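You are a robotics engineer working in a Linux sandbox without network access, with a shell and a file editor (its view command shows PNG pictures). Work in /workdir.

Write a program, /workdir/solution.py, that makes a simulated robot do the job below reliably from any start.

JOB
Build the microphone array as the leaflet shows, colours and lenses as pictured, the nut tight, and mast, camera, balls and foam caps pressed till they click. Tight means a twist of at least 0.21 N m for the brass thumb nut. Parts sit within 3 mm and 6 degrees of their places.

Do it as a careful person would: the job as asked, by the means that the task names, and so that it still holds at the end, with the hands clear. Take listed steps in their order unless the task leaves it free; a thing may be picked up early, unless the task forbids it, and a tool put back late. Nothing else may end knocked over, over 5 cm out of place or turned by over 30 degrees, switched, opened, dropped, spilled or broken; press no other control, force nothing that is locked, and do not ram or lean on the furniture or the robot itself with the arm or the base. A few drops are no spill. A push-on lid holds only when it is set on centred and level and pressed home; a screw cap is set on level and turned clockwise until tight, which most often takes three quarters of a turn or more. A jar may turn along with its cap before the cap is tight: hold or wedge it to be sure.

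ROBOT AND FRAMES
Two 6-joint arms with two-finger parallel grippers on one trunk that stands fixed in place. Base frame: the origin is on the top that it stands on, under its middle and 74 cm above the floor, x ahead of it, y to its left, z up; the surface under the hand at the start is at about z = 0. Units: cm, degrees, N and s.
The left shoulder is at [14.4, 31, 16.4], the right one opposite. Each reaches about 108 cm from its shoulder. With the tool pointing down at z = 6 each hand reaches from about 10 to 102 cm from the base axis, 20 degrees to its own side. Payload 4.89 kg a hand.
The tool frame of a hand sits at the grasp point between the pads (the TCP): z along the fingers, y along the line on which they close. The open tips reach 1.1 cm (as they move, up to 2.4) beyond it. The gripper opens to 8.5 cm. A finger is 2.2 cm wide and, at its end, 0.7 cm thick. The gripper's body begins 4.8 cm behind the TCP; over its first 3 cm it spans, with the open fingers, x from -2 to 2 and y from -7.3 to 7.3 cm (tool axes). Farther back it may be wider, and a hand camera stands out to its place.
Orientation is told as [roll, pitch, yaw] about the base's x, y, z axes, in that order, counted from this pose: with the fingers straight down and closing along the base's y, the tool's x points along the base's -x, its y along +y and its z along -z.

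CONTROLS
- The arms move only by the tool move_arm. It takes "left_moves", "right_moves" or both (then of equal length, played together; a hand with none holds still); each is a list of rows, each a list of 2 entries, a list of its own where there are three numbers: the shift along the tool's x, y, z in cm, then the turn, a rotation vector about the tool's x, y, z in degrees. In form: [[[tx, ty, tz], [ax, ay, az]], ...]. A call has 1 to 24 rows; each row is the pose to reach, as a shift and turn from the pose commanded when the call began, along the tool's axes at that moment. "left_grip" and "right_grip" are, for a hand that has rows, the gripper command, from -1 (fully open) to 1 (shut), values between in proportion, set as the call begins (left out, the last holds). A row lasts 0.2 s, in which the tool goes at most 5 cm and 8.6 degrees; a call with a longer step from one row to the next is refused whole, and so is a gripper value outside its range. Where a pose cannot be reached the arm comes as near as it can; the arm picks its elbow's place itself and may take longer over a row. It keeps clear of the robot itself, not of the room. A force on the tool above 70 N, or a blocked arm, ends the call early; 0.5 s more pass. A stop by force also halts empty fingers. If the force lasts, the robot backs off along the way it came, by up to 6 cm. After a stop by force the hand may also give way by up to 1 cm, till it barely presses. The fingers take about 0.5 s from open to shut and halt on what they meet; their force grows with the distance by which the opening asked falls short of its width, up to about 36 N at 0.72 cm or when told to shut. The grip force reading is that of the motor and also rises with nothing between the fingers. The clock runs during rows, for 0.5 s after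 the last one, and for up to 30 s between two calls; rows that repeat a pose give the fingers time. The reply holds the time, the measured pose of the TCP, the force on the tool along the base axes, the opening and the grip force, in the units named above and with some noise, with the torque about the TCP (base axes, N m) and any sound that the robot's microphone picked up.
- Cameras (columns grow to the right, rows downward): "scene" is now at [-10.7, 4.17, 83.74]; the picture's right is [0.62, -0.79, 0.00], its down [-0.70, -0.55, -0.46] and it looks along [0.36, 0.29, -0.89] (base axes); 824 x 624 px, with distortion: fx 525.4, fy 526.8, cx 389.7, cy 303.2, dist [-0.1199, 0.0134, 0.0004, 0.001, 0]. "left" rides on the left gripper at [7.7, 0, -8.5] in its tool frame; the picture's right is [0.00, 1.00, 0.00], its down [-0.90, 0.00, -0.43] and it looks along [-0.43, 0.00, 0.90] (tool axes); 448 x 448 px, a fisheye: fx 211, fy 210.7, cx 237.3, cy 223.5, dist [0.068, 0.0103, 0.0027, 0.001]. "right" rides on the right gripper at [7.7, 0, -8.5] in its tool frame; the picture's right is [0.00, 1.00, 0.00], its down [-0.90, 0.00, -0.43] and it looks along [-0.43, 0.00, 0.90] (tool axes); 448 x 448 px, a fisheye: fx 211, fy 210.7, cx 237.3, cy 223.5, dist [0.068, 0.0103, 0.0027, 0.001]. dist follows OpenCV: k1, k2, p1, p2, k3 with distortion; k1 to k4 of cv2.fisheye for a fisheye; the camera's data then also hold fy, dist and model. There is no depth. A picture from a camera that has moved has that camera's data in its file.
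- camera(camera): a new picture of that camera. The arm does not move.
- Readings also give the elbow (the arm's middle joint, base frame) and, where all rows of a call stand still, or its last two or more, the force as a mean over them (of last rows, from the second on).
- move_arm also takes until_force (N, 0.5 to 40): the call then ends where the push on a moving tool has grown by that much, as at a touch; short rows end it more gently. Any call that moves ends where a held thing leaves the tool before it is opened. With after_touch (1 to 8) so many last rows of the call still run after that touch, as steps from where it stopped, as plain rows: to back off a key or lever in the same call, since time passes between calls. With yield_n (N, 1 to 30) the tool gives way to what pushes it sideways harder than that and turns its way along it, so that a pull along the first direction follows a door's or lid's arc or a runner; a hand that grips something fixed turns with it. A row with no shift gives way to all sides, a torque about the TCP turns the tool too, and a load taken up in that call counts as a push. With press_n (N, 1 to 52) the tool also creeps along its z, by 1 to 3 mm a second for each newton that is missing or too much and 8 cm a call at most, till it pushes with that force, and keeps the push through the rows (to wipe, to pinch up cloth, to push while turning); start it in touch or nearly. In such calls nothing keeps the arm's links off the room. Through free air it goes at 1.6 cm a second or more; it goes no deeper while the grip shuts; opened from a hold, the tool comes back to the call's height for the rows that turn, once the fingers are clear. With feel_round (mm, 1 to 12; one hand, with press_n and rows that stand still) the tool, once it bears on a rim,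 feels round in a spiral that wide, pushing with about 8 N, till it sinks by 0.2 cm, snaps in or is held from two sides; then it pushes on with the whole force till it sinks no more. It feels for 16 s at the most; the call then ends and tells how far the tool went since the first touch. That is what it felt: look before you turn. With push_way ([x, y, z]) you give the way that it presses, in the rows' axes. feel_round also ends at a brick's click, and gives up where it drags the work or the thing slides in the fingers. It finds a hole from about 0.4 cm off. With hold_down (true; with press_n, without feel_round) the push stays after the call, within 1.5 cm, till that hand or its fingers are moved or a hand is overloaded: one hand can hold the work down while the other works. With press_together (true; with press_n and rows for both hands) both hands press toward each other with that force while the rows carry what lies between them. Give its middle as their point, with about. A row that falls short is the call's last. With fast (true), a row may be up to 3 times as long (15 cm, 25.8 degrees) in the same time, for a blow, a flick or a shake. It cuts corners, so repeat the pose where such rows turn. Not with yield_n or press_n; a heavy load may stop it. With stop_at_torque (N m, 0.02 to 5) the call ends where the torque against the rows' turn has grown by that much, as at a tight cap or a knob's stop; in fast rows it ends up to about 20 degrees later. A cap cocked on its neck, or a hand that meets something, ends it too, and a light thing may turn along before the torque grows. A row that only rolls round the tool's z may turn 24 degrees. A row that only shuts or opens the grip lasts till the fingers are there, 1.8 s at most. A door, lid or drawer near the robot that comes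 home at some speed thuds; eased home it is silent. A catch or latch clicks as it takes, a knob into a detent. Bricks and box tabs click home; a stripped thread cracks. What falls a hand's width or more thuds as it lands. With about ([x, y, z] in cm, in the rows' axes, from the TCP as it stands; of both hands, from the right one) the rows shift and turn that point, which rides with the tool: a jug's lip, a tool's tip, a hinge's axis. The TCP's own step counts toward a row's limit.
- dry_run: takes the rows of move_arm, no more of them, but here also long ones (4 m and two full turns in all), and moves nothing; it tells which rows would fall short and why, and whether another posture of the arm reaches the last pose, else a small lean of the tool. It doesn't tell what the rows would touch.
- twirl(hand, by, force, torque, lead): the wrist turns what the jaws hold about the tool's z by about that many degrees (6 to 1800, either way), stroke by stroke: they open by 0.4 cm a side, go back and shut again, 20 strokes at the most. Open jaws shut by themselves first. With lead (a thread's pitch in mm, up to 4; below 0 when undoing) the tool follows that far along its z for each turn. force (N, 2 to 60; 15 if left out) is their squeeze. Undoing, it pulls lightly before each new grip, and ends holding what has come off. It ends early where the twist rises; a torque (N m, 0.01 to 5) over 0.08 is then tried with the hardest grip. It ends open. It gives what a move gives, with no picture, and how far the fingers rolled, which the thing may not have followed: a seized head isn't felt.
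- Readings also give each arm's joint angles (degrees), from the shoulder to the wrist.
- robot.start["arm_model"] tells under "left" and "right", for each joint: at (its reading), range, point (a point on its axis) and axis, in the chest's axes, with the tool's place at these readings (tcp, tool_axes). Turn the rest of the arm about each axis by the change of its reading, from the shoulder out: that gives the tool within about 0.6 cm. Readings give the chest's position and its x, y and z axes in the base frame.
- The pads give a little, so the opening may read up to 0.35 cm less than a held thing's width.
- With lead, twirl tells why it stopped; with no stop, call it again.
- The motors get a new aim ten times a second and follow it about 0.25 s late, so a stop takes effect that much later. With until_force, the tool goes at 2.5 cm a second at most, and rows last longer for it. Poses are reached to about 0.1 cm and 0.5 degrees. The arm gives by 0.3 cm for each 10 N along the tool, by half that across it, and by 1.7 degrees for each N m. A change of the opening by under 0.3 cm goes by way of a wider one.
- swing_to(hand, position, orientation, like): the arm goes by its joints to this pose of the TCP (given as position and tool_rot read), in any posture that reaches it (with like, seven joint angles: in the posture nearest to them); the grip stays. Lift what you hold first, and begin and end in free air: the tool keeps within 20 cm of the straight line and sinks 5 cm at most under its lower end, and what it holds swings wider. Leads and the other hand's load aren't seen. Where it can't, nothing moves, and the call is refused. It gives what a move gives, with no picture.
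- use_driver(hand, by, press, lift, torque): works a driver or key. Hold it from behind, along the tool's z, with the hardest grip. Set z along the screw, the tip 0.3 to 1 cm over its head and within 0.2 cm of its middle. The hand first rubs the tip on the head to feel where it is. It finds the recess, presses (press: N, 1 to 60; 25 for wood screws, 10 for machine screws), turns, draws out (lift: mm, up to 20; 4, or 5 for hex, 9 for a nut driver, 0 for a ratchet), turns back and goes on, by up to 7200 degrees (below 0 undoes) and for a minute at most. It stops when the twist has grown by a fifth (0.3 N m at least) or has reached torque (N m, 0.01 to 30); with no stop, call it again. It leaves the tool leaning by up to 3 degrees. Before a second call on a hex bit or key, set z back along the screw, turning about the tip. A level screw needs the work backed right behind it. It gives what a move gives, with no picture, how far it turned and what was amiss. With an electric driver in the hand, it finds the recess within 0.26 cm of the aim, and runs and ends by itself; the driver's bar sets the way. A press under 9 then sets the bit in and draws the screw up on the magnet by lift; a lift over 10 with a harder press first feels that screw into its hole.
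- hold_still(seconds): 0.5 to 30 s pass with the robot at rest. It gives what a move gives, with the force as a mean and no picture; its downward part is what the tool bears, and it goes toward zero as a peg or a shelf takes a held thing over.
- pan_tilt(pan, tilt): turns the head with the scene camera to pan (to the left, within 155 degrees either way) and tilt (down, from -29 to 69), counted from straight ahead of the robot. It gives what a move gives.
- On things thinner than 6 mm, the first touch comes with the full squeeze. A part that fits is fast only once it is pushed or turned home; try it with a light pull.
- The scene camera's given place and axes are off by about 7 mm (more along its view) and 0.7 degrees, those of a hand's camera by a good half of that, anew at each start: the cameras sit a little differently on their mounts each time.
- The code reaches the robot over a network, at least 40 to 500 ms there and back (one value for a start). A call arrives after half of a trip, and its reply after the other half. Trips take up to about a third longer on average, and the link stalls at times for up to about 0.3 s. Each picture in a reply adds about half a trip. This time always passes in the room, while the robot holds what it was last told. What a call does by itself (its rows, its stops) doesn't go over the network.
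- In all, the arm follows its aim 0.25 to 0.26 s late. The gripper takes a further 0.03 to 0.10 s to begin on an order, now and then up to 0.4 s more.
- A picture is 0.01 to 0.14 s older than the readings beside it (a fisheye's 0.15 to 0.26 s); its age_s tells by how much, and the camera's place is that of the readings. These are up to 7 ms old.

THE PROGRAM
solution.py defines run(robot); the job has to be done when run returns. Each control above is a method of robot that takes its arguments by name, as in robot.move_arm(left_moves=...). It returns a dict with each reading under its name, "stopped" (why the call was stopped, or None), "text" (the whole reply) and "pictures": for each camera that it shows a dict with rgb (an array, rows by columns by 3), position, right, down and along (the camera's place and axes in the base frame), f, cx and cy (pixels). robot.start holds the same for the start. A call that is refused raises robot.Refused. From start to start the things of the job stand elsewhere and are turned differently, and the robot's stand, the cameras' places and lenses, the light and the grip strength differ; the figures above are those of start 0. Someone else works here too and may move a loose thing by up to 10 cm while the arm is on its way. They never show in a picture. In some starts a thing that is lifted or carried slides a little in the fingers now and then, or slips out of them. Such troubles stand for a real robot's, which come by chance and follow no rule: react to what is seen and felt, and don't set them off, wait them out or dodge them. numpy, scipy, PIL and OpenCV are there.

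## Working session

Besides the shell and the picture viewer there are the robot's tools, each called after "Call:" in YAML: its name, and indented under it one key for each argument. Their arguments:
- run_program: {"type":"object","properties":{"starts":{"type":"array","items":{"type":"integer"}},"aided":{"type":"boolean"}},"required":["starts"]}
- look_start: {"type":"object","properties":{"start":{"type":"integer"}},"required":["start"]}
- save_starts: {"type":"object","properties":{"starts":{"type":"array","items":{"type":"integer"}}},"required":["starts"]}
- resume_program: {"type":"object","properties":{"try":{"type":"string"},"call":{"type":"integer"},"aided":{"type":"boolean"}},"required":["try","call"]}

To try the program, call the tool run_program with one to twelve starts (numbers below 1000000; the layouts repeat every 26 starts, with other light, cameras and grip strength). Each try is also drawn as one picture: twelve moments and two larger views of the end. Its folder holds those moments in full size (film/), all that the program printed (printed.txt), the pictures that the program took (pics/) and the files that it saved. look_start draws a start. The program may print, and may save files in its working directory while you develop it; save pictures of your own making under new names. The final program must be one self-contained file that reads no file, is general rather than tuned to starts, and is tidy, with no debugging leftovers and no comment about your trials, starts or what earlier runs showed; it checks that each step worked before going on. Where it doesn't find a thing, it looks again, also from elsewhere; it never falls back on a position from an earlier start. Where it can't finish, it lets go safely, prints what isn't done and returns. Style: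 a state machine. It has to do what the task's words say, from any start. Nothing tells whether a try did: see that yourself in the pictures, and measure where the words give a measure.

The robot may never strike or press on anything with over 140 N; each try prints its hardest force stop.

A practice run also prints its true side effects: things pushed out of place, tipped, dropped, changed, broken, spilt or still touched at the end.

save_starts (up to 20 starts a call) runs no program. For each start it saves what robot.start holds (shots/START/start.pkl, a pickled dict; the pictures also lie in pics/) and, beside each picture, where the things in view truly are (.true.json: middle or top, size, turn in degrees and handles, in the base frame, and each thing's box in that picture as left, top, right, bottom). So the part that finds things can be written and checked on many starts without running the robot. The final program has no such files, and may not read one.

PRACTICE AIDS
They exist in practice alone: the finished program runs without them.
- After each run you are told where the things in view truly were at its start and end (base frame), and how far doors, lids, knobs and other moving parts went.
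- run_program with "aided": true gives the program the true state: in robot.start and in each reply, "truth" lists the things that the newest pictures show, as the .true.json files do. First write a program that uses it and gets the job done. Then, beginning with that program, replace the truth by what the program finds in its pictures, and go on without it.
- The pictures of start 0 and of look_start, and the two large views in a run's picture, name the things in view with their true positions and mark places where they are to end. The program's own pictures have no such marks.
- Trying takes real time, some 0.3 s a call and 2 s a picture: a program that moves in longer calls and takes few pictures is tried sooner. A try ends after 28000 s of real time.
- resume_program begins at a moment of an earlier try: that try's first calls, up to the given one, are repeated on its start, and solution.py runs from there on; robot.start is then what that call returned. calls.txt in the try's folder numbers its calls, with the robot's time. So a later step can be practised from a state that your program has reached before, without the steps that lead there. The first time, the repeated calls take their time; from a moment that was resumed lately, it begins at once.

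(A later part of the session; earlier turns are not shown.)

```bash
cd /workdir && cat src/50_build.py
```

```text
# ---------------------------------------------------------------- the job

OVERHEAD = 36.0
PARKS = {
    "left": (pointing_down((-2, 86, 48), 130), pointing_down((12, 8, 64), -55)),
    "right": (pointing_down((30, -55, 48), 0),),
}
OVERVIEWS = {"left": ((34, 62, 20), (32, 42, 170)), "right": ((46, -8, 0), (46, -12, 170))}
SURVEYS = {
    "left": ((32, 62, 20), (32, 79, 0), (28, 74, 160), (22, 76, 90), (12, 78, 60), (20, 76, -40)),
    "right": ((48, 6, 0), (34, 0, 0), (22, 4, 30), (32, 18, 0), (22, 20, 100), (20, 26, 160), (31, 34, 0), (28, 38, -80)),
}
CALIBRATION = ((4, 0, 24, 0), (-2, 0, 14, -90), (-4, 2, 16, 110), (4, 3, 12, 20))
MOST_TROUBLES, MOST_GRIPS, MOST_SEARCHES, MOST_TAKEN_BACK, MOST_STATES = 14, 10, 7, 3, 900
TWIST, PITCH, EMPTY = 0.3, 0.125, 0.4


class Builder:
    """The state machine: each state is a method that does one thing and returns the next state."""

    def __init__(self, robot):
        readings = dict(robot.start)
        self.robot = robot
        self.left, self.right = Arm(robot, "left", readings), Arm(robot, "right", readings)
        self.scene = Scene(self.left.pillar + self.right.pillar + HEAD_PILLAR)
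        self.steps, self.arm, self.station = list(STEPS), self.right, None
        self.part = self.grip = self.hold = self.seat = None
        self.target, self.perches, self.work_lost, self.left_undone = "seat", [], False, []
        self.begin_step()

    def begin_step(self):
        self.troubles = self.searches = self.gripped = self.misses = self.taken_back = 0
        self.failed, self.lost_at, self.just_lost = [], None, False

    def run(self):
        state = self.get_bearings
        for _ in range(MOST_STATES):
            try:
                state = state()
            except (Trouble, self.robot.Refused) as trouble:
                print(f"{state.__name__}: {trouble}")
                self.troubles += 1
                state = self.recover if self.troubles < MOST_TROUBLES else None
            if state is None:
                break
        self.finish()

    # ------------------------------------------------------------ getting about

    @property
    def step(self):
        return self.steps[0]

    def other(self, arm):
        return self.left if arm is self.right else self.right

    def nearer_arm(self, part):
        return self.left if part.middle[1] > self.left.shoulder[1] + 6 else self.right

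    def surroundings(self, arm, without=None, other_pose=None):
        other = self.other(arm)
        return Surroundings(arm, self.scene.blocks(without), other, other_pose or other.pose)

    def load(self, arm):
        """Points of the held part in the tool frame."""
        if self.hold is None or arm is not self.arm:
            return None
        hull = self.part.kind.shape.hull
        return self.hold.apply(hull[:: 1 + len(hull) // 250])

    def travel(self, arm, goal, opening=None, onward=()):
        """Go to a pose by a clear way, if there is one and the poses onward can be reached from there."""
        heavy = self.hold is not None and self.part.kind.name == "base"
        widest = max(arm.opening, opening or 0)
        legs = self.surroundings(arm).route(goal, widest, self.load(arm), 1.6 if heavy else 4.2)
        if legs is None or not arm.can_follow([pose for leg in legs for pose in leg], onward):
            return False
        for leg in legs:
            arm.follow(leg, opening)
        return True

    def park(self, arm, goal):
        """Move an arm out of the other's way, over the front of the robot if the way there is long."""
        if np.linalg.norm(arm.pose.p - goal.p) < 2 or self.travel(arm, goal):
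            return
        for side in (0, -20, 20):
            between = pointing_down(arm.shoulder + 38 * heading(side + 25 * arm.sign) + 28 * UP, 25 * arm.sign)
            if self.travel(arm, between) and self.travel(arm, goal):
                return
        raise Trouble(f"the {arm.side} arm finds no way to stand aside")

    def park_for(self, arm):
        """Where the other arm waits while this one works; the base lies close under the left shoulder."""
        parks = PARKS[self.other(arm).side]
        return parks[0] if self.scene.named("base", "fitted") else parks[-1]

    def take_over(self, arm):
        """Make an arm the working one, with the other out of its way."""
        if arm is self.arm and np.linalg.norm(self.other(arm).pose.p - self.park_for(arm).p) > 2:
            self.park(arm, PARKS[arm.side][0])
        self.park(self.other(arm), self.park_for(arm))
        self.arm = arm

    def view_from(self, arm, place, yaw):
        """Take a picture from a place, or from near it if there is no room; a list of one view or none."""
        for rise, swing in itertools.product((0, 6, 12), (0, 45, -45, 90, -90, 180)):
            goal = pointing_down(np.add(place, rise * UP), yaw + swing)
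            if self.surroundings(arm).gaps(goal, FULL_OPENING).min() > 2.5 and self.travel(arm, goal, FULL_OPENING):
                return [arm.look()]
        return []

    def views_round(self, place, spread, height, swing=0):
        """Pictures of a place from three sides, with the camera at a distance to the side of it."""
        yaws = np.array([0, 120, -120]) + self.arm.posture(self.arm.pose).swivel + swing
        stands = [([*(place + (8 - spread) * heading(yaw))[:2], height], yaw) for yaw in yaws]
        return [view for stand in stands for view in self.view_from(self.arm, *stand)]

    def survey(self, arm, swing=0):
        self.take_over(arm)
        return [view for x, y, yaw in SURVEYS[arm.side] for view in self.view_from(arm, (x, y, 22), yaw + swing)]

    def free_spots(self, reach, arms):
        """Spots with bare table round them that the arms reach with ease."""
        spots, bare = self.scene.free_table
        roomy = [(spot, room) for spot, room in zip(spots, bare) if room > reach and in_work_area(spot)]
        return [
            (spot, room)
            for spot, room in roomy
            if all(28 < arm.posture(pointing_down(spot + z * UP)).stretch < 72 for arm in arms for z in (3, 16))
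        ]

    # ------------------------------------------------------------ looking round

    def get_bearings(self):
        """From above everything, find the leaflet and a free spot to build on."""
        views, arms = [], (self.left, self.right)
        self.scene.leaflet = [Block(Pose([52, 40, 14]), (22, 35, 14))]
        for arm in arms:
            arm.rise(max(0, OVERHEAD - arm.pose.p[2]))
        for arm in reversed(arms):
            for x, y, yaw in OVERVIEWS[arm.side]:
                views += self.view_from(arm, (x - 2 * self.troubles, y, OVERHEAD), yaw + 25 * self.troubles)
            self.park(self.right, PARKS["right"][0])
        self.arm = self.left
        if not views or not self.scene.find_leaflet(views):
            raise Trouble("the leaflet was not seen")
        self.scene.chart_table(views)
        spots = self.free_spots(9.0, arms)
        if not spots:
            raise Trouble("no room to build was seen")
        self.station = standing(max(spots, key=lambda spot: spot[1])[0])
        self.scene.fence_off(self.station.p)
        return self.take_stock

    def take_stock(self):
        """Measure how each hand camera sits, then find all parts."""
        views = []
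        for arm in (self.left, self.right):
            seen = self.survey(arm) if arm is self.left else []
            self.take_over(arm)
            close = []
            for x, y, z, yaw in CALIBRATION:
                close += self.view_from(arm, self.station.p + [x, y, z], yaw + 30 * self.troubles)
            mounting, misfit = calibrate(close, arm.mounting) if len(close) > 2 else (None, np.inf)
            if misfit > 0.06:
                raise Trouble(f"the {arm.side} camera could not be calibrated")
            arm.mounting = mounting
            for view in seen:
                view.remount(mounting)
            views += seen + close + (self.survey(arm) if arm is self.right else [])
        high = [view for view in views if view.eye[2] > 28]
        self.scene.find_leaflet(high)
        self.scene.review(high)
        self.scene.chart_table(high)
        return self.choose_station

    def choose_station(self):
        """Choose the spot for the base at which the arms have most room for all the steps."""
        base = next(iter(self.scene.named("base", "loose")), None)
        room = Room([WALL, *HEAD_PILLAR, *self.scene.blocks(base)])
        work = set()
        for step in STEPS:
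            grasp = step.seat.p + (KIT[step.name].pinch + CROSS_HEIGHT * (step.frame == "cross")) * UP
            work |= {(self.nearer_arm(part), tuple(grasp)) for part in self.scene.named(step.name, "loose")}

        def merit(station):
            tools = [(arm, pointing_down(station.apply(grasp))) for arm, grasp in work]
            balls = [np.r_[arm.posture(tool).balls(), tool.apply(HAND_BALLS[3:7, :3])] for arm, tool in tools]
            elbow_room = min((room.gaps(points, LINK_RADIUS).min() for points in balls), default=0)
            return 2 * min(elbow_room, 3) + room.gaps(station.apply(PLATE_RIM), 1.5).min() - 0.05 * station.p[0]

        stations = [standing(spot, -90) for spot, _ in self.free_spots(8.4, (self.left, self.right))]
        stations = [station for station in stations if room.gaps(station.p[None] + UP, 9.0).min() > 0]
        if not stations:
            raise Trouble("no room to build was seen")
        self.station = max(stations, key=merit)
        self.begin_step()
        return self.choose

    def search(self):
        """Look for the part that is due, by turns close round the place where it was last known, wider, and everywhere."""
        scene, kind = self.scene, KIT[self.step.name]
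        if self.searches >= MOST_SEARCHES:
            print(f"search: no {kind.name} can be found or reached")
            return None
        spread = (7, 16, None)[self.searches % 3] if self.lost_at is not None else None
        swing, self.searches, self.just_lost = 50 * self.searches, self.searches + 1, False
        if spread:
            views = self.views_round(self.lost_at, spread, 20, swing)
            self.search_seat(views)
        else:
            views = self.survey(self.arm, swing) + self.survey(self.other(self.arm), swing)
        scene.review(views)
        if kind in scene.lacking() and kind not in scene.fallen and self.searches > 1:
            scene.fallen.add(kind)
            scene.review(views)
        return self.search if kind in scene.lacking() and self.searches < 2 else self.choose

    def search_seat(self, views):
        """Note the part that is due if it has come to rest on its way into its seat."""
        kind = KIT[self.step.name]
        if views and self.gripped and self.step.guide and kind in self.scene.lacking():
            poses = [self.seats()[0].shifted(height * UP) for height in np.arange(0, self.step.entry + 0.3, 0.5)]
            fits = [fit_shape(views, kind.shape, pose, (0, 1, 2), 0.3, 0, self.screens(None)) for pose in poses]
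            fit = max(fits, key=lambda fit: fit.support)
            part = Part(kind, fit.pose)
            if fit.support > 0.6 and max(part.likeness(view) for view in views) > 0.5:
                self.scene.parts.append(part)

    def find_work(self):
        """Find what is built so far anew, by its topmost flat part."""
        guide = (self.scene.named("cross", "fitted") or self.scene.named("base", "fitted"))[0]
        views = self.views_round(guide.pose.p, 5, 18 + guide.top, 40 * self.troubles)
        found = sightings(Chart(views), guide.kind, Pose(guide.pose.p * UP), lambda part: True) if views else []
        if not found:
            raise Trouble(f"the {guide.kind.name} was not found")
        self.move_work(max(found, key=lambda sighting: sighting[0])[1].pose * guide.pose.inverse())
        self.work_lost = False
        return self.choose

    def move_work(self, change):
        self.station = change * self.station
        for part in self.scene.parts:
            if part.state == "fitted":
                part.pose = change * part.pose

    # ------------------------------------------------------------ taking a part

    def seats(self):
        """The poses in which the part that is due fits on its seat."""
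        step = self.step
        frame = self.station if step.frame == "station" else self.scene.named(step.frame, "fitted")[0].pose
        yaws = range(0, 360, {0: 15, 90: 90}.get(KIT[step.name].period, 360))
        return [frame * step.seat * standing((0, 0, 0), yaw) for yaw in yaws]

    def stopovers(self, grip, hold):
        """Poses on free table nearby in which the part may be put down for a new grip."""
        part, kind = self.part, self.part.kind
        turned = [standing((0, 0, 0), yaw) * rest for rest in grip.rests(part, hold) for yaw in range(0, 360, 30)]
        extents = [np.abs(rest.apply(kind.shape.hull)[:, :2]).max() + 0.8 for rest in turned]
        outline = kind.shape.hull[:: 1 + len(kind.shape.hull) // 60]
        room, surroundings = Room(self.scene.blocks(part)), self.surroundings(self.arm, part)
        near = (self.arm.pose if self.hold else part.pose).p
        free, spots, found = self.free_spots(min(extents, default=np.inf), [self.arm]), [], []
        for spot, bare in sorted(free, key=lambda spot: np.linalg.norm(spot[0] - near)):
            retake = pointing_down(spot + 3 * UP, self.arm.posture(pointing_down(spot)).swivel)
            crowded = room.gaps(spot[None] + UP, 5.0).min() < 3 or surroundings.gaps(retake, 5.0).min() < 2.5
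            if crowded or any(np.linalg.norm(spot - other) < 6 for other in spots):
                continue
            poses = [rest.shifted(spot) for rest, extent in zip(turned, extents) if extent < bare]
            poses = [pose for pose in poses if room.gaps(pose.apply(outline)).min() > 2]
            spots, found = spots + [spot] * bool(poses), found + poses
            if len(spots) == 3:
                break
        return found

    def find_perches(self, surroundings):
        """Poses on the nut nearby for a cross that lies flat: from there the fingers get a deep hold of it."""
        part = self.part
        if part.kind.name != "cross" or part.middle[2] > 1 or self.gripped > 3:
            return []
        nuts = [nut for nut in self.scene.named("nut", "loose") if np.linalg.norm(nut.middle - part.middle) < 32]
        poses = [standing([*nut.middle[:2], nut.top], yaw) for nut in nuts if not nut.lying for yaw in range(0, 360, 15)]
        poses = [pose for pose in poses if surroundings.for_load.gaps(pose.apply(CROSS.hull[::5]) + 2.2 * UP).min() > 2]

        def leads_on(pose):
            retakes = grips(Part(part.kind, pose), surroundings, LEANS[:3])
            return any(self.placings(grip, grip.tool.inverse() * pose, "seat") for grip in retakes)

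        return list(filter(leads_on, poses))

    def placings(self, grip, hold, target):
        """Where a part held so can be put on a target: its "seat", or for a new grip a "perch" or the "table"."""
< truncated lines 294-340 >
...ound[:80] if self.target != "seat" or grip.use == "fit")):
                fits = self.placings(grip, grip.tool.inverse() * part.pose, self.target)
                if fits and self.travel(arm, self.hover(grip), grip.opening, grip.way_in):
                    self.grip = grip
                    return self.sight
        self.failed.append((part, arm))
        raise Trouble(f"there is no way to take the {part.kind.name}")

    def sight(self):
        """Look at the part from close by and correct the grip; plan anew if things have moved."""
        arm, part, kind = self.arm, self.part, self.part.kind
        view, known = arm.look(), set(self.scene.parts)
        fit = fit_shape([view], kind.shape, part.pose, part.free, 0.5, 6)
        if kind.name == "camera" and kind in self.scene.fallen:
            other = fit_shape([view], kind.shape, part.overturned, part.free, 0.8, 6)
            if other.support > max(0.48, fit.support):
                part.pose = other.pose
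                raise Trouble("the camera lies the other way round")
        seen = Part(kind, fit.pose)
        leeway = (0.17 if kind.name == "camera" else 0.05) * seen.likeness(view)
        if fit.support < 0.52 - leeway or not seen.shows_in(view):
            self.lose(part.middle, mistaken=True)
            raise Trouble(f"the {kind.name} is not where it was")
        change = fit.pose * part.pose.inverse()
        part.pose = fit.pose
        self.scene.review([view])
        self.grip.tool = change * self.grip.tool
        if set(self.scene.parts) != known or self.surroundings(arm, part).gaps(self.grip.tool, self.grip.opening).min() < 0:
            raise Trouble(f"things near the {kind.name} have moved")
        return self.take

    def lose(self, place, mistaken=False):
        """Forget the part in hand or in view; it is to be looked for round a place, and further afield after mistakes."""
        self.scene.parts.remove(self.part)
        if self.gripped:
            self.scene.fallen.add(self.part.kind)
        if mistaken:
            self.scene.mistaken.append(self.part)
        else:
            self.searches = 0
        self.hold, self.lost_at, self.just_lost = None, place, True

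    def take(self):
        """Come down, close the fingers and measure how the part sits in them."""
        arm, part, grip, kind = self.arm, self.part, self.grip, self.part.kind
        self.gripped += 1
        arm.sounds.clear()
        arm.align(self.hover(grip), 0.2)
        met = any(arm.go(pose, 0.5, until_force=6) for pose in grip.way_in)
        if not met:
            arm.align(grip.tool, 0.15)
            arm.set_opening(0)
            if grip.use == "shift" and arm.opening > 1.0:
                grip.width = arm.opening
        if met or not -0.6 < arm.opening - grip.width < 0.35:
            arm.set_opening(grip.opening)
            self.lose(part.middle, mistaken=True)
            raise Trouble(f"the fingers did not get hold of the {kind.name}")
        view, level = arm.look(), standing(grip.tool.p, grip.tool.yaw)
        squeezed = (level.inverse() * arm.pose).p[1] * level.R[:, 1]
        part.pose = part.pose.nudged(np.r_[squeezed, wrap(arm.pose.yaw - level.yaw) * UP])
        if kind.name == "camera" and part.upright and grip.width == kind.width:
            part.pose = face_forward([view], part.pose)
        fit = fit_shape([view], kind.shape, part.pose, (0,), 0.25, basis=level.R)
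        self.hold = arm.pose.inverse() * (fit.pose if fit.support > 0.4 else part.pose)
        part.state = "held"
        return self.lift

    # ------------------------------------------------------------ putting it in place

    def over(self, seat, height):
        return (seat * self.hold.inverse()).shifted(height * UP)

    def lift(self):
        """Draw the part clear of its neighbours, unless it is on its way into its seat already."""
        arm, name, held = self.arm, self.step.name, self.arm.pose * self.hold
        self.seat = min(self.seats(), key=lambda seat: np.linalg.norm(held.gap(seat)))
        if self.step.guide and np.linalg.norm(held.gap(self.seat)[:2]) < 0.4 and self.height() > -0.5:
            return self.push_home
        if name == "base" or (name == "cross" and not self.part.upright):
            arm.rise(1.2, 0.3)
            arm.follow(self.surroundings(arm).way_up(4.0, arm.opening, self.load(arm)))
        elif "microphone" in name:
            arm.rise(4.0, 0.8)
        else:
            arm.go(self.grip.way_in[0], 0.8)
        return self.carry

    def carry(self):
        """Bring the part over its seat, above all that is built so far, or else over free table."""
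        arm, step = self.arm, self.step
        built = max((part.top for part in self.scene.parts if part.state == "fitted"), default=0)
        for self.target in dict.fromkeys((self.target, "table", "seat")):
            for _, seat in self.placings(self.grip, self.hold, self.target)[:8]:
                height = max(step.entry + 2.0, built + 0.8 - seat.p[2]) if self.target == "seat" else 2.2
                if self.travel(arm, self.over(seat, height), onward=[self.over(seat, 0)]):
                    self.seat = seat
                    return self.aim if self.target == "seat" and step.guide else self.set_down
        raise Trouble(f"there is no way to bring the {step.name}")

    def set_down(self):
        """Put the part on the table and let go of it; look for it anew unless it is clear how it stands."""
        arm, part = self.arm, self.part
        self.lower()
        facing_unknown = part.kind.name == "camera" and not part.upright
        part.pose = Pose([*(arm.pose * self.hold).p[:2], self.seat.p[2]], self.seat.R)
        self.let_go()
        if facing_unknown or not part.upright:
            self.lose(part.middle)
            return self.search
        fit = fit_shape([arm.look()], part.kind.shape, part.pose, part.free, 0.6, 4)
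        if fit.support < 0.45:
            self.lose(part.middle)
            raise Trouble(f"the {part.kind.name} does not stand where it was put")
        part.pose = fit.pose
        return self.next_step if part.kind.name == "base" else self.choose

    def lower(self):
        """Go straight down until the table bears the held part."""
        arm = self.arm
        height = (arm.pose * self.hold).apply(self.part.kind.shape.hull)[:, 2].min()
        if self.part.kind.name != "base":
            arm.go(arm.pose.shifted(-(height + 1.5) * UP), 0.2, until_force=3)
            return
        arm.rise(-height, 0.3)
        for _ in range(8):
            arm.rest()
            if arm.force[2] > -2:
                break
            arm.rise(min(-0.15, GIVE * arm.force[2]), 0.15)

    def let_go(self):
        arm, part = self.arm, self.part
        arm.ease()
        arm.set_opening(self.grip.release)
        self.hold, part.state = None, "loose"
        arm.rise(max(part.top + 2.2 - arm.tips[2], 3.0), 1.0)

    def screens(self, without):
        shown = [(part.kind.shape, part.pose) for part in self.scene.parts if part.state == "fitted" and part is not without]
        return shown + ([(self.part.kind.shape, self.arm.pose * self.hold)] if self.hold else [])

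    def measure_hold(self, view):
        """Find out how the part has slid across or along the fingers; the wide cross may also have tipped."""
        arm, kind = self.arm, self.part.kind
        held = arm.pose * self.hold
        pinch = standing(held.apply(kind.pinch * UP), arm.pose.yaw)
        if kind.name == "cross":
            tips = (pinch * Pose(axes=turn([0, angle, 0])) * pinch.inverse() for angle in sorted(range(-72, 73, 3), key=abs))
            tipped = max((tip * held for tip in tips), key=lambda pose: Part(kind, pose).likeness(view))
            guesses = itertools.product((held, tipped), ((0, 4), (2, 4)))
            fits = [fit_shape([view], kind.shape, pose, free, 0.8, 3, basis=pinch.R) for pose, free in guesses]
            held = max(fits, key=lambda fit: fit.support).pose
            held = fit_shape([view], kind.shape, held, (0, 2, 4), 0, basis=pinch.R).pose
        else:
            sags = np.arange(-1.2 if self.misses % 2 else -0.2, np.clip(Part(kind, held).top - arm.tips[2], 0.5, 2.6), 0.1)
            held = find_slide(view, kind.shape, held, sags, pinch.R[:, 0])
        self.hold = arm.pose.inverse() * held

    def aim(self):
        """Measure where the part and its seat are now."""
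        arm, step = self.arm, self.step
        view, guide = arm.look(), self.scene.named(step.guide, "fitted")[0]
        self.measure_hold(view)
        if (arm.pose * self.hold).tilt > 7:
            raise Trouble(f"the {step.name} has tipped in the fingers")
        free = SLIDE if step.guide == "mast" else SLIDE_TURN
        fit = fit_shape([view], guide.kind.shape, guide.pose, free, 0.4, 3, self.screens(guide))
        if fit.support < 0.4 or not Part(guide.kind, fit.pose).shows_in(view, 0.6):
            self.work_lost = True
            raise Trouble(f"the {step.guide} is not where it was")
        change = fit.pose * guide.pose.inverse()
        self.move_work(change)
        self.seat = change * self.seat
        return self.insert

    def height(self):
        return (self.arm.pose * self.hold).p[2] - self.seat.p[2]

    def seated(self):
        return self.arm.heard_click if self.step.clicks else -0.58 < self.height() < 0.3

    def insert(self):
        """Bring the part straight down until it meets its seat."""
        arm, step = self.arm, self.step
        arm.sounds.clear()
        if not arm.go(self.over(self.seat, step.entry + 0.5), 0.5, until_force=4):
            arm.align(self.over(self.seat, step.entry + 0.5))
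            arm.go(self.over(self.seat, -0.7), 0.15, until_force=4 if step.name == "nut" else 7)
        return self.push_home

    def push_home(self):
        """Press the part onto its seat; feel round for the way in if it has caught on a rim."""
        arm, step = self.arm, self.step
        sag = self.height() - step.entry
        if 0.3 < sag < 2.0 and not self.misses:
            self.hold = arm.pose.inverse() * (arm.pose * self.hold).shifted(-sag * UP)
        elif not self.seated() and 0.2 < self.height() < step.entry + 0.5:
            arm.press(9, feel_round=5)
        if not self.seated() and self.height() < max(0.4, step.entry - 0.2):
            arm.press(12 if step.frame == "cross" else 20, yield_n=2)
        if self.seated():
            return self.tighten if step.name == "nut" else self.release
        self.misses += 1
        if self.misses % 2 == 0:
            raise Trouble(f"the {step.name} stopped {self.height():.2f} cm over its seat")
        arm.rise(step.entry + 2.0 - self.height(), 0.4)
        return self.aim

    def tighten(self):
        """Screw the nut down until the twist has risen; a nut that locks too early is taken off again."""
        arm, axis, turned = self.arm, self.arm.pose.p[:2], 0.0
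        for _ in range(7):
            reply = arm.call("twirl", hand=arm.side, by=720, force=15, lead=10 * PITCH, torque=TWIST)
            turned += abs(reply["fingers rolled"])
            if "torque asked" in (reply["stopped"] or ""):
                break
            arm.align(pointing_down([*axis, arm.pose.p[2]], arm.pose.yaw), 0.1)
        else:
            self.left_undone.append("tightening the nut")
        if turned * PITCH / 360 < THREAD - 0.25:
            arm.call("twirl", hand=arm.side, by=-min(1800, turned + 360), force=15, lead=-10 * PITCH)
            arm.set_opening(0)
            raise Trouble("the nut locked before it was down")
        self.seat = self.seat.shifted(-THREAD * UP)
        return self.release

    def release(self):
        """Let go, draw back and see that the part stays on its seat: still clicked in, or else sitting square."""
        part, shape = self.part, self.part.kind.shape
        part.pose, self.grip.tool = self.seat, self.arm.pose
        self.let_go()
        fit = fit_shape([self.arm.look()], shape, part.pose, part.free, 0.25, 2, self.screens(part))
        square = fit.support > 0.58 and np.linalg.norm(fit.pose.p - part.pose.p) < 0.2 + shape.reach / 300
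        sits = self.arm.heard_click if self.step.clicks else square or self.step.name == "nut"
        if not sits and self.taken_back < MOST_TAKEN_BACK:
            return self.take_back
        if fit.support < 0.35:
            self.lose(part.middle)
            raise Trouble(f"the {part.kind.name} is not on its seat")
        if not sits:
            self.left_undone.append(f"making sure that the {part.kind.name} sits right")
        return self.next_step

    def take_back(self):
        """Take hold again of a part that does not sit right."""
        arm, part = self.arm, self.part
        self.taken_back += 1
        if not arm.go(self.grip.tool, 0.4, until_force=4):
            arm.set_opening(0)
        if abs(arm.opening - self.grip.width) < 0.6:
            self.hold, part.state = self.grip.tool.inverse() * self.seat, "held"
            if self.step.clicks:
                return self.push_home
        else:
            arm.set_opening(self.grip.release)
            self.lose(part.middle)
        raise Trouble(f"the {part.kind.name} does not sit right")

    def next_step(self):
        self.part.state = "fitted"
        self.steps.pop(0)
        self.begin_step()
        return self.choose

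    # ------------------------------------------------------------ trouble and the end

    def recover(self):
        """Get clear, then go on from what is still known."""
        arm = self.arm
        arm.rest()
        if self.hold is not None and arm.opening < EMPTY:
            self.lose(arm.pose.p)
        if self.hold is not None:
            if self.seat is not None and np.linalg.norm(((arm.pose * self.hold).p - self.seat.p)[:2]) < 1.5:
                arm.rise(max(0, self.step.entry + 2.0 - self.height()), 0.4)
            self.target = "table"
            return self.carry
        arm.rise(np.clip(14 - arm.pose.p[2], 0, 6), 1.0)
        if not self.scene.parts:
            return self.get_bearings if self.station is None else self.take_stock
        return self.search if self.just_lost else self.choose

    def finish(self):
        """Put down what is still held, take the hands away and tell what is not done."""
        try:
            if self.hold is not None:
                self.lower()
                self.part.pose = self.arm.pose * self.hold
                self.let_go()
            for arm in (self.arm, self.other(self.arm)):
                self.park(arm, PARKS[arm.side][0])
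        except (Trouble, self.robot.Refused) as trouble:
            print(f"finish: {trouble}")
        self.left_undone += [f"fitting the {step.name}" for step in self.steps]
        if self.left_undone:
            print("Not done:", ", ".join(self.left_undone))


def run(robot):
    Builder(robot).run()
```

```bash
cd /workdir && sed -n 292,342p src/50_build.py; cat lg.sh raw.sh; grep -n '!!!' runs/040_start146/log.txt
```

```text
    def placings(self, grip, hold, target):
        """Where a part held so can be put on a target: its "seat", or for a new grip a "perch" or the "table"."""
        surroundings = self.surroundings(self.arm, self.part)
        if target == "seat" or self.step.name == "base":
            most_lean = {"nut": 1.5, "cross": 15}.get(self.step.name, MOST_LEAN)
            return placings(self.seats() * (grip.use == "fit"), hold, grip.release, surroundings, self.station.p, most_lean)
        poses = self.perches if target == "perch" else self.stopovers(grip, hold)
        return placings(poses, hold, grip.release, surroundings, None, MOST_LEAN)

    def choose(self):
        """Choose the part and the arm for the step that is due."""
        if not self.steps:
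            return None
        if self.work_lost:
            return self.find_work
        if self.gripped >= MOST_GRIPS:
            print(f"choose: the {self.step.name} has been taken too often")
            return None
        options = []
        for leans in (LEANS[:1], LEANS):
            for part, arm in itertools.product(self.scene.named(self.step.name, "loose"), (self.left, self.right)):
                found = grips(part, self.surroundings(arm, part, self.park_for(arm)), leans)
                penalty = 1.5 * (arm is not self.nearer_arm(part)) + 4 * self.failed.count((part, arm))
                options += [(grip.cost + penalty, part, arm) for grip in found[:1]]
            if options and min(option[0] for option in options) < 1.0:
                break
        if not options:
            return self.search
        _, self.part, arm = min(options, key=lambda option: option[0])
        self.take_over(arm)
        return self.approach

    def hover(self, grip):
        """The pose over a grip at which the fingertips are well above the part."""
        entry = grip.way_in[0]
        tips = entry.apply([0, 0, tip_reach(grip.opening)])[2]
        return entry.shifted(max(self.part.top + 2.6 - tips, 4.0 if self.part.kind.shape.reach > 15 else 0) * UP)

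    def approach(self):
        """Go over the part with the best grip that also lets it be put in place."""
        arm, part = self.arm, self.part
        surroundings = self.surroundings(arm, part)
        found = grips(part, surroundings, LEANS[:1])
        if not found or found[0].cost > 0.8 or self.troubles:
            found = grips(part, surroundings, LEANS)
        reachable = functools.cache(lambda grip: arm.can_reach(grip.way_in))
        self.perches = self.find_perches(surroundings)
        for self.target in ("perch", "seat", "table") if self.perches else ("seat", "table"):
            for grip in filter(reachable, (grip for grip in found[:80] if self.target != "seat" or grip.use == "fit")):
                fits = self.placings(grip, grip.tool.inverse() * part.pose, self.target)
                if fits and self.travel(arm, self.hover(grip), grip.opening, grip.way_in):
#!/bin/bash
# compact per-step log
python3 - "$@" <<'P'
import sys,glob,re
f=glob.glob(f'/workdir/runs/{sys.argv[1]}/log.txt')[0]; out=[]; cur=''
for l in open(f):
    l=l.rstrip(); s=l.strip()
    if l.startswith('        c'):
        for k in ('left the tool','thud','feel_round','crack','overload','blocked'):
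            if k in l: cur+=' <'+k+'>'
        if 'twir' in l: cur+=' tw'+(re.search(r'rolled: ([-\d]+)',l) or [0,'?'])[1]+(re.search(r"stopped: ([^']*)",l) or [0,''])[1][:60]
        continue
    if s.startswith('SNAP'): out.append(cur); cur='#'+s[5:]; continue
    if not l.startswith(' '):
        w=s.split()[0]
        if w=='approach': cur+=' '+re.sub(r' c\d+','',s[9:])
        elif w in('search','recover','set_down','finish','inspect','get_bearings','take_stock','put_back') : cur+=' '+w.upper()+(' '+s.split(']')[1] if w=='finish' else '')
        elif w in('sight','take','aim','release'): cur+=' |'+w[0]
    elif s.startswith('fit'):
        m=re.search(r'sup (\S+) n\d+ change \[(.*)\]',s); c=[float(x) for x in m[2].split()]
        d=(c[0]**2+c[1]**2+c[2]**2)**.5; r=(c[3]**2+c[4]**2+c[5]**2)**.5
        cur+=' '+m[1][1:]+(f'(d{d:.2f} r{r:.1f})' if d>0.25 or r>2.5 else '')
    elif s.startswith('view'):
        m=re.search(r'view (\d+) tb \[(.*)\] yaw (\S+) tilt (\S+)',s)
        if m:
            c=[float(x) for x in m[2].split()]
            if max(map(abs,c))>0.2 or float(m[4])>2: cur+=f' v{m[1]}TB{c}t{m[4]}'
    elif s.startswith('grip'):
        m=re.search(r't(\d+)\.\d cost (\S+) open \S+ relay (\w+)',s); cur+=(f' lean{180-int(m[1])}' if m[1]!='180' else '')+(' RELAY' if m[3]=='True' else '')
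    elif s.startswith(('!!!','station','Trace','File','REFUSED')) or 'Error' in s: cur+=' '+s[:110]
    elif s.startswith('calib'): cur+=' cal '+s[-22:-15]
out.append(cur); print('\n'.join(o[:int(sys.argv[2]) if len(sys.argv)>2 else 420] for o in out[:int(sys.argv[3]) if len(sys.argv)>3 else 60]))
P
#!/bin/bash
# raw.sh run from to
awk -v a=$2 -v b=$3 '/^        c[0-9]/{n=substr($1,2)+0} n>=a&&n<=b' /workdir/runs/$1/log.txt | grep -v " hold " | sed "s/right_//g; s/left_//g; s/'//g; s/push_way: \[[^]]*\], //; s/^ *//; s/the force on the tool changed.*/touch/; s/; the commanded.*//; s/(\(left\|right\) hand)//" | cut -c1-${4:-210}
132:   !!! Trouble('the fingers did not get hold of the base')
1002:   !!! Trouble('the right arm stopped short: out of reach')
1006:   !!! Trouble('the right arm stopped short: out of reach')
1010:   !!! Trouble('the right arm stopped short: out of reach')
```

```bash
cd /workdir && cat src/40_arm.py src/45_plan.py
```

```text
# ---------------------------------------------------------------- the arms

STILL = [[0.0, 0.0, 0.0], [0.0, 0.0, 0.0]]
UPPER_ARM, FOREARM, SIDESTEP, WRIST_BACK, WRIST_UP = 42.5, 39.2, 13.4, 10.0, 24.2
ROWS_PER_CALL, GIVE = 24, 0.03


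class Trouble(Exception):
    """A step did not work out."""


@dataclasses.dataclass
class Posture:
    """Where an arm's joints are for a pose of its tool; swivel and roll are its first and last angle."""

    swivel: float
    roll: float
    stretch: float
    joints: np.ndarray

    @property
    def possible(self):
        return 18.5 < self.stretch < 81.2 and abs(self.roll) < 171

    @property
    def strain(self):
        """Zero in the middle of the arm's range, one at its ends."""
        return float(max(ramp(self.stretch, 27, 18.5), ramp(self.stretch, 76, 81.2), ramp(abs(self.roll), 140, 171)))

    def links(self):
        """Blocks round the links from the shoulder to the hand."""
        blocks = []
        for first, last in zip(self.joints, self.joints[1:]):
            axes = Rotation.align_vectors([last - first], [UP])[0].as_matrix()
            blocks.append(Block(Pose((first + last) / 2, axes), (0, 0, np.linalg.norm(last - first) / 2 + 4), 6.0))
        return blocks

    def balls(self):
        """Middles of balls that fill the links from the shoulder to the wrist."""
        return np.concatenate([np.linspace(a, b, 6) for a, b in zip(self.joints[1:], self.joints[2:-1])])


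class Arm:
    """One arm: moves counted from its measured pose, the gripper and the hand camera."""

    def __init__(self, robot, side, readings):
        self.robot, self.side, self.readings = robot, side, readings
        self.sign = 1 if side == "right" else -1
        self.shoulder = np.add(readings["arm_model"][side]["point"][0], readings["chest position"])
        self.pillar = [column(self.shoulder, 7.5, 3.0), column(self.shoulder, 6.3, 22.5)]
        self.mounting = np.zeros(6)
        self.sounds = []

    def reading(self, name):
        return self.readings[f"{self.side}_{name}"]

    @property
    def pose(self):
        angles = Rotation.from_euler("xyz", self.reading("tool_rot"), degrees=True)
        return Pose(self.reading("position"), angles.as_matrix() @ DOWN)

    @property
    def opening(self):
        return self.reading("grip_width")

    @property
    def tips(self):
        return self.pose.apply([0, 0, tip_reach(self.opening)])

    @property
    def force(self):
        return np.array(self.reading("contact_force"), float)

    @property
    def heard_click(self):
        """Whether a catch has snapped in and not popped out again since the sounds were last cleared."""
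        heard = " ".join(self.sounds)
        return heard.rfind("snap") > heard.rfind("pop")

    def posture(self, tool):
        top = tool.apply([0, 0, -WRIST_UP])
        radius = max(np.linalg.norm((top - self.shoulder)[:2]), SIDESTEP)
        swivel = bearing(top - self.shoulder) - self.sign * np.degrees(np.arcsin(SIDESTEP / radius))
        sideways = heading(swivel + 90)
        outward = unit(np.cross(tool.R[:, 2], sideways))
        back = top - WRIST_BACK * outward
        across = self.sign * SIDESTEP * sideways
        way = back - across - self.shoulder
        stretch = np.linalg.norm(way)
        along = np.clip((UPPER_ARM**2 - FOREARM**2 + stretch**2) / (2 * stretch), -UPPER_ARM, UPPER_ARM)
        elbow = self.shoulder + (along * way + np.sqrt(UPPER_ARM**2 - along**2) * np.cross(way, sideways)) / stretch
        roll = np.degrees(np.arctan2(outward @ tool.R[:, 1], -outward @ tool.R[:, 0]))
        joints = [self.shoulder, self.shoulder + across, elbow + across, elbow, back - across, back, top, tool.p]
        return Posture(swivel, roll, stretch, np.array(joints))

    def sweep(self, start, goal, radius=None, pace=4.2):
        """Poses from start to goal, a row apart, round the arm's own axis and within the range of its last joint.

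        With a radius, the middle of the way keeps that distance from the axis.
        """
        first, last = self.posture(start), self.posture(goal)
        spin = (last.swivel - first.swivel) - (last.roll - first.roll)
        rest = Pose(axes=start.R).gap(Pose(axes=turn([0, 0, -spin]) @ goal.R))[3:]
        ends = np.array([pose.p - self.shoulder for pose in (start, goal)])
        shares = np.linspace(0, 1, 61)
        radii, angles, heights = np.linspace(*np.c_[np.hypot(*ends.T[:2]), bearing(ends.T), ends[:, 2]], len(shares)).T
        if radius:
            radii += (radius - radii) * np.minimum(np.minimum(shares, 1 - shares) / 0.17, 1)
        places = self.shoulder + np.c_[radii * np.cos(np.radians(angles)), radii * np.sin(np.radians(angles)), heights]
        turning = (abs(spin) + np.linalg.norm(rest)) * shares[1] / min(7.5, 2.5 * pace)
        rows = np.r_[0, np.cumsum(np.maximum(np.linalg.norm(np.diff(places, axis=0), axis=1) / pace, turning))]
        count = max(1, int(np.ceil(rows[-1])))
        return [
            Pose([np.interp(s, shares, axis) for axis in places.T], turn([0, 0, s * spin]) @ turn(s * rest) @ start.R)
            for s in np.interp(np.r_[0.5, np.arange(1.5, count), count] / count * rows[-1], rows, shares)
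        ]

    def call(self, control, **arguments):
        reply = getattr(self.robot, control)(**arguments)
        self.readings.update(reply)
        self.sounds += [line for line in reply["text"].splitlines() if line.startswith("heard")]
        return reply

    def play(self, rows, opening=None, **options):
        """Run rows; whether the call ended early at the touch or twist that the options ask for."""
        options[f"{self.side}_moves"] = rows
        if opening is not None:
            options[f"{self.side}_grip"] = float(np.clip(1 - 2 * opening / FULL_OPENING, -1, 1))
        reply = self.call("move_arm", **options)
        expected = len(options) > 1 + (opening is not None) and "left the tool" not in (reply["stopped"] or "")
        if "out of reach" in reply["text"] or (reply["stopped"] and not expected):
            raise Trouble(f"the {self.side} arm stopped short: {reply['stopped'] or 'out of reach'}")
        return bool(reply["stopped"])

    def row(self, goal):
        return np.reshape(Pose().gap(self.pose.inverse() * goal), (2, 3)).tolist()

    def can_follow(self, path, onward=()):
        """Whether the robot finds that every pose of a path, and those beyond it, are in reach and clear of itself."""
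        rows, twist = [], np.zeros(3)
        picks = np.unique(np.linspace(0, len(path) - 1, ROWS_PER_CALL - len(onward)).round().astype(int))
        for pose in [*(path[index] for index in picks), *onward]:
            shift, short = np.array(self.row(pose))
            twist = min((short, short - 360 * unit(short)), key=lambda way: np.linalg.norm(way - twist))
            rows.append([shift.tolist(), twist.tolist()])
        try:
            return "every row" in self.robot.dry_run(**{f"{self.side}_moves": rows})["text"]
        except self.robot.Refused:
            return False

    def can_reach(self, poses):
        """Whether the robot finds that it can come down from above to the first of some poses and go on to the others."""
        first, last = (pose.shifted(max(0, 22 - pose.p[2]) * UP) for pose in (self.pose, poses[0]))
        return self.can_follow([first, *self.sweep(first, last, 32)], poses)

    def follow(self, path, opening=None):
        for piece in np.array_split(np.array(path, object), -(-len(path) // (ROWS_PER_CALL - 3))):
            self.play([self.row(pose) for pose in piece], opening)

    def line(self, goal, step):
        """Rows along the straight way to a pose, gently begun and ended."""
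        shift, twist = np.array(self.row(goal))
        count = int(np.ceil(max(np.linalg.norm(shift) / step, np.linalg.norm(twist) / 8.0, 1e-6)))
        shares = np.arange(1, count + 1) / count
        if count > 2:
            shares = np.r_[0.5, np.arange(1.5, count), count] / count
        return [[(shift * share).tolist(), (twist * share).tolist()] for share in shares]

    def go(self, goal, step=2.0, **options):
        """Move straight to a pose; whether a touch that the options ask for came first."""
        for _ in range(12):
            rows = self.line(goal, step)
            touched = self.play(rows[:ROWS_PER_CALL], **options)
            if touched or len(rows) <= ROWS_PER_CALL:
                return touched
        raise Trouble(f"the {self.side} arm makes no headway")

    def rise(self, height, step=2.0):
        self.go(self.pose.shifted(height * UP), step)

    def align(self, goal, slack=0.06):
        """Take out what is left between the measured pose and the goal."""
        for _ in range(3):
            gap = self.pose.gap(goal)
            if np.linalg.norm(gap[:3]) < slack and np.linalg.norm(gap[3:]) < 0.8:
                break
            self.go(goal, 1.0)

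    def press(self, force, **options):
        """Push straight down with a force, whichever way the tool leans."""
        self.play([STILL] * 6, press_n=force, push_way=(-self.pose.R[2]).tolist(), **options)

    def ease(self):
        """Bear down just lightly on what the held thing rests on, neither pulling nor pressing."""
        if abs(self.force[2] - 1.5) > 2:
            self.rise(GIVE * (self.force[2] - 2), 0.2)

    def set_opening(self, opening):
        self.play([STILL], opening)

    def rest(self, seconds=0.6):
        self.call("hold_still", seconds=seconds)

    def look(self):
        self.rest()
        picture = self.call("camera", camera=self.side)["pictures"][self.side]
        return View(picture, self.mounting, self.pose, self.opening)


# ---------------------------------------------------------------- planning grips and ways

HAND_BALLS = np.array(
    [(0, y, -6.8, 2.0) for y in (-2.5, 0, 2.5)]
    + [(0, 0, -11.5, 4.0), (0, 0, -14.5, 4.0), (0, 0, -18, 4.4), (0, 0, -21.5, 4.8), (5, 0, -11.5, 2.5), (8.3, 0, -9.7, 2.8)]
)
LINK_RADIUS, RUN_IN, MOST_LEAN = 5.8, 2.5, 62
LEANS = (0, 10, -10, 20, -20, 30, -30, 45, -45, 60)
HEAD_PILLAR = [column((0, 0), 5.0, 4.0), column((0, 0), 4.0, 80.0)]
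WALL = Block(Pose([83, 20, 60]), (10, 120, 60))


@functools.cache
def hand_balls(opening):
    """Middles and radii of balls that outline a hand, in its tool frame."""
    skins = [
        around(block[:4] * [share, 1, 1], 0.8) for block in finger_blocks(opening) for share in (-1, -0.33, 0.33, 1)
    ]
    points = np.concatenate(skins)
    return np.r_[points, HAND_BALLS[:, :3]], np.r_[np.zeros(len(points)), HAND_BALLS[:, 3]]


def table_gap(tool, opening):
    """How far a hand stays over the table."""
    points, radii = hand_balls(round(opening, 1))
    return (tool.apply(points)[:, 2] - 1.15 * radii).min()


def paced(corners, pace):
    """Poses a row apart along the straight lines between corners."""
    path = []
    for first, last in zip(corners, corners[1:]):
        gap = first.gap(last)
        count = int(max(np.linalg.norm(gap[:3]) / pace, np.linalg.norm(gap[3:]) / min(7.5, 2.5 * pace))) + 1
        path += [first.nudged(gap * (row + 1) / count) for row in range(count)]
    return path


class Surroundings:
    """Everything that one arm has to keep clear of while the other arm stands at a pose."""

    def __init__(self, arm, things, other, other_pose):
        blocks = [WALL, *things, *other.pillar, *other.posture(other_pose).links()]
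        blocks.append(Block(other_pose * Pose([2, 0, -6]), (9, 7.5, 8.5)))
        self.arm, self.for_links, self.for_hand = arm, Room(blocks), Room(blocks + arm.pillar + HEAD_PILLAR)
        self.for_load = Room(blocks + HEAD_PILLAR + [column(a.shoulder, 9.7, 22.5) for a in (arm, other)])

    def gaps(self, tool, opening, load=None):
        """Distances to all blocks, with load as points in the tool frame; negative if the pose is out of the question."""
        posture = self.arm.posture(tool)
        if not posture.possible or table_gap(tool, opening) < 0.08:
            return np.array([-1.0])
        points, radii = hand_balls(round(opening, 1))
        gaps = [self.for_hand.gaps(tool.apply(points), radii), self.for_links.gaps(posture.balls(), LINK_RADIUS)]
        if load is not None:
            gaps.append(self.for_load.gaps(tool.apply(load)))
        return np.concatenate(gaps)

    def crowding(self, tool, opening, back=UP):
        """What it costs to come down to a pose, in the end against the way back: infinite if something is in the way."""
        cost = 1.5 * self.arm.posture(tool).strain
        for shift, weight in ((0 * back, 2), (1.5 * back, 0.5), (RUN_IN * back + 1.5 * UP, 0.5)):
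            gaps = self.gaps(tool.shifted(shift), opening)
            if gaps.min() < 0.08:
                return np.inf
            cost += weight * np.exp(-gaps / 0.45).sum()
        return cost

    def way_up(self, height, opening, load):
        """Poses that rise by a height and edge away from whatever is near."""
        path = [self.arm.pose]
        for _ in range(int(height / 0.4)):
            onward = [path[-1].shifted(step) for step in (0.4 * UP, *circle(0.4, 0.4))]
            path.append(min(onward, key=lambda pose: np.exp(-np.minimum(self.gaps(pose, opening, load), 2.5) * 2).sum()))
        return path[1:]

    def route(self, goal, opening, load=None, pace=4.2, margin=1.8):
        """The lowest clear way to a pose, as legs: up, across and down. None if there is none."""
        arm, start = self.arm, self.arm.pose

        def clear(poses, least):
            return all(self.gaps(pose, opening, load).min() > least for pose in poses[1::2] + poses[::2])

        @functools.cache
        def upright_leg(end, height):
            top = end.shifted(max(0, height - end.p[2]) * UP)
            poses = arm.sweep(end, top, pace=pace) if top.p[2] > end.p[2] + 0.1 else []
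            least = min(margin, self.gaps(end, opening, load).min()) - 0.15
            return top, poses, clear(poses, least)

        heights = np.arange(min(start.p[2], goal.p[2]), 44, 2.5).tolist() or [0]
        bearings = [bearing(pose.p - arm.shoulder) for pose in (start, goal)]
        radii = (None, 34, 29, 25, 42, 52) if abs(bearings[0] - bearings[1]) > 12 else (None,)
        for height, radius in sorted(itertools.product(heights, radii), key=lambda way: way[0] + 3 * bool(way[1])):
            (first, up, up_clear), (last, down, down_clear) = upright_leg(start, height), upright_leg(goal, height)
            if up_clear and down_clear:
                across = arm.sweep(first, last, radius, pace)
                if clear(across, margin):
                    return [leg for leg in (up, across, down and arm.sweep(last, goal, pace=pace)) if leg]
        return self.winding_route(goal, opening, load, pace)

    def winding_route(self, goal, opening, load, pace, cell=2.5):
        """A way that winds between obstacles, searched among the places of a lattice. None if there is none."""
        start = self.arm.pose
        axes = [start.R] + [pose.R for pose in self.arm.sweep(start, goal)]
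        turning = Slerp(np.linspace(0, 1, len(axes)), Rotation.from_matrix(axes))
        ends = np.array([start.p, goal.p])
        end_gaps = np.array([self.gaps(end, opening, load).min() for end in (start, goal)])
        queue, steps = [(0.0, 0, 0.0, (0, 0, 0), [])], list(itertools.product((-1, 0, 1), repeat=3))
        seen = set()
        while queue and len(seen) < 2500 and end_gaps[1] > 0:
            _, _, cost, node, way = heapq.heappop(queue)
            if node in seen:
                continue
            seen.add(node)
            place = start.p + cell * np.array(node)
            apart = np.linalg.norm(ends - place, axis=1)
            pose = Pose(place, turning(apart[0] / (apart.sum() + 1e-6)).as_matrix())
            gap = self.gaps(pose, opening, load).min()
            if gap < min(0.9, *(end_gaps - 0.15 + 0.1 * apart)):
                continue
            if apart[1] < cell:
                return [paced(way + [pose, goal], pace)]
            for step in steps:
                onward = tuple(np.add(node, step))
                total = cost + cell * np.linalg.norm(step) * (1 + 6 * np.exp(-gap))
                left = np.linalg.norm(start.p + cell * np.array(onward) - goal.p)
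                if onward not in seen:
                    heapq.heappush(queue, (total + 2.0 * left, len(seen), total, onward, way + [pose]))
        return None


@dataclasses.dataclass(eq=False)
class Grip:
    """A way to take a part: the tool's pose, the width between the pads and the opening on the way down.

    use tells what it is good for: to "fit" the part, to "stand" it up elsewhere, or only to "shift" it as it lies.
    """

    tool: Pose
    width: float
    use: str
    cost: float
    opening: float = FULL_OPENING

    @property
    def way_in(self):
        """The last piece of the way, which runs along the fingers."""
        return [self.tool * Pose([0, 0, -RUN_IN]), self.tool]

    @property
    def release(self):
        """The opening with which the part is let go."""
        return min(FULL_OPENING, self.width + 1.0)

    def rests(self, part, hold):
        """The poses over the origin in which the part can be put down; a flipped one is let go on its side, just over the table."""
        rests, most_lift = [part.kind.resting()], 0.0
        if self.use == "shift":
            rests, most_lift = [part.pose.shifted(-np.r_[part.middle[:2], part.bottom])], 0.8
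        elif part.pose.tilt > 135:
            rests, most_lift = [part.kind.resting(90, side - bearing(hold.R[1])) for side in (-90, 90)], 0.8
        lifts = [max(0.0, 0.09 - table_gap(rest * hold.inverse(), self.release)) for rest in rests]
        return [rest.shifted(lift * UP) for rest, lift in zip(rests, lifts) if lift <= most_lift]


def closings(part):
    """Lines on which the fingers may close on a part: a point, the tool's yaw and the width."""
    kind, pose, middle = part.kind, part.pose, part.kind.pinch * UP
    if kind.name == "base":
        lines = [(middle + 2.45 * heading(bearing(at)), bearing(at), kind.width) for at, _ in POSTS]
    elif kind.name == "camera":
        lines = [(middle, 0, kind.width), (middle, 90, CAMERA_DEPTH)]
    else:
        lines = [(middle, angle, kind.width) for angle in range(0, 180, 90 if kind.period or part.lying else 15)]
    if kind.name == "cross":
        lines += [(middle + 6.2 * heading(bearing(at)), bearing(at) + 90, CROSS_ARM) for at in RINGS.values()]
    for point, angle, width in lines:
        way = pose.R @ heading(angle)
        if abs(way[2]) < 0.25:
            for side in (-90, 90):
                yield pose.apply(point), bearing(way) + side, width


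def bite(part, point, yaw, lean, width, aside, depth):
    """The tool's pose with its tips aside of and beyond a point, yet off what a fallen part lies on, and how far they are."""
    tool = pointing_down(point, yaw, lean)
    tips = tool.apply([aside, 0, depth])
    tips[2] = max(tips[2], part.bottom * (not part.upright) + 0.15 + 1.1 * abs(tool.R[2, 0]))
    aside, _, depth = (tips - point) @ tool.R
    return Pose(tips - tip_reach(width) * tool.R[:, 2], tool.R), aside, depth


def pinches(part, leans):
    """Grips across a part's own axes, with their prices.

    A fallen part is pinched so that the hand can lean the other way and stand it up, or a flipped one on its side.
    """
    kind = part.kind
    bites = [(0, kind.depth)] + [(aside, 0.3) for aside in (-0.7, 0, 0.7) if not part.upright]
    for (point, yaw, width), lean, offsets in itertools.product(closings(part), leans, bites):
        tool, aside, depth = bite(part, point, yaw, lean, width, *offsets)
        slant = 180 - (part.pose.inverse() * tool).tilt - 90 * (part.pose.tilt > 135)
        price = max(abs(lean), slant) / 12 + 2.0 * (width != kind.width)
        if not part.upright:
            price += 0.5 * abs(aside) + 2 * max(0, 0.6 - depth)
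        if slant < (17 if kind.name == "cross" else MOST_LEAN) and abs(aside) < 0.9 and depth > 0.2 * (not part.upright):
            makeshift = not part.upright or (kind.name == "cross" and width == CROSS_ARM)
            grip = Grip(tool, width, "stand" if makeshift else "fit", price)
            if part.upright or grip.rests(part, tool.inverse() * part.pose):
                yield grip


def snatches(part):
    """Grips from any side on a small part that is hemmed in, with their prices; the narrowest are best."""
    hull = part.pose.apply(part.kind.shape.hull)
    pinch = part.pose.apply(part.kind.pinch * UP) if part.kind.name == "ball" else part.middle
    for yaw, lean, aside in itertools.product(range(0, 360, 15), (0, 20, -20), (-0.75, 0, 0.75)):
        way = heading(yaw + 90)
        across = (hull - pinch) @ way
        width = np.ptp(across)
        tool, aside, depth = bite(part, pinch + way * (across.max() - width / 2), yaw, lean, width, aside, 0.5)
        if width < 6.5 and abs(aside) < 0.9 and depth > 0.2:
            yield Grip(tool, width, "shift", 5 + width + abs(lean) / 12 + 0.5 * abs(aside))


def grips(part, surroundings, leans):
    """The grips on a part for which there is room, best first."""
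    arm, own = surroundings.arm, Room(part.blocks)

    def with_room(candidates):
        for grip in (grip for grip in candidates if arm.posture(grip.tool).possible):
            swing = abs(arm.posture(grip.tool).roll - arm.posture(arm.pose).roll)
            choices = []
            for spare, risk in ((1.5, 0.0), (0.8, 0.5)):
                opening = min(FULL_OPENING, grip.width + spare)
                points, radii = hand_balls(round(opening, 1))
                if own.gaps(grip.tool.apply(points), radii).min() > 0.08:
                    choices.append((surroundings.crowding(grip.tool, opening, -grip.tool.R[:, 2]) + risk, opening))
            crowding, grip.opening = min(choices, default=(np.inf, 0))
            grip.cost += crowding + swing / 600
            if np.isfinite(grip.cost):
                yield grip

    found = list(with_room(pinches(part, leans)))
    if len(leans) > 1 and len(found) < 8 and part.kind.tumbles:
        found += with_room(snatches(part))
    return sorted(found, key=lambda grip: grip.cost)


def placings(seats, hold, opening, surroundings, facing, most_lean):
    """The seats at which the hand has room with a part in it, best first, each with its cost.

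    The hand's camera had best be on the side of the point facing.
    """
    found = []
    for seat in seats:
        tool = seat * hold.inverse()
        if 180 - tool.tilt < most_lean and surroundings.arm.posture(tool).possible:
            swing = abs(surroundings.arm.posture(tool).roll - surroundings.arm.posture(surroundings.arm.pose).roll)
            cost = surroundings.crowding(tool, opening) + swing / 400
            if facing is not None and np.linalg.norm((facing - seat.p)[:2]) > 3:
                cost -= 0.8 * min(0.7, unit((facing - seat.p)[:2]) @ tool.R[:2, 0])
            found.append((cost, seat))
    return sorted((placing for placing in found if np.isfinite(placing[0])), key=lambda placing: placing[0])
```

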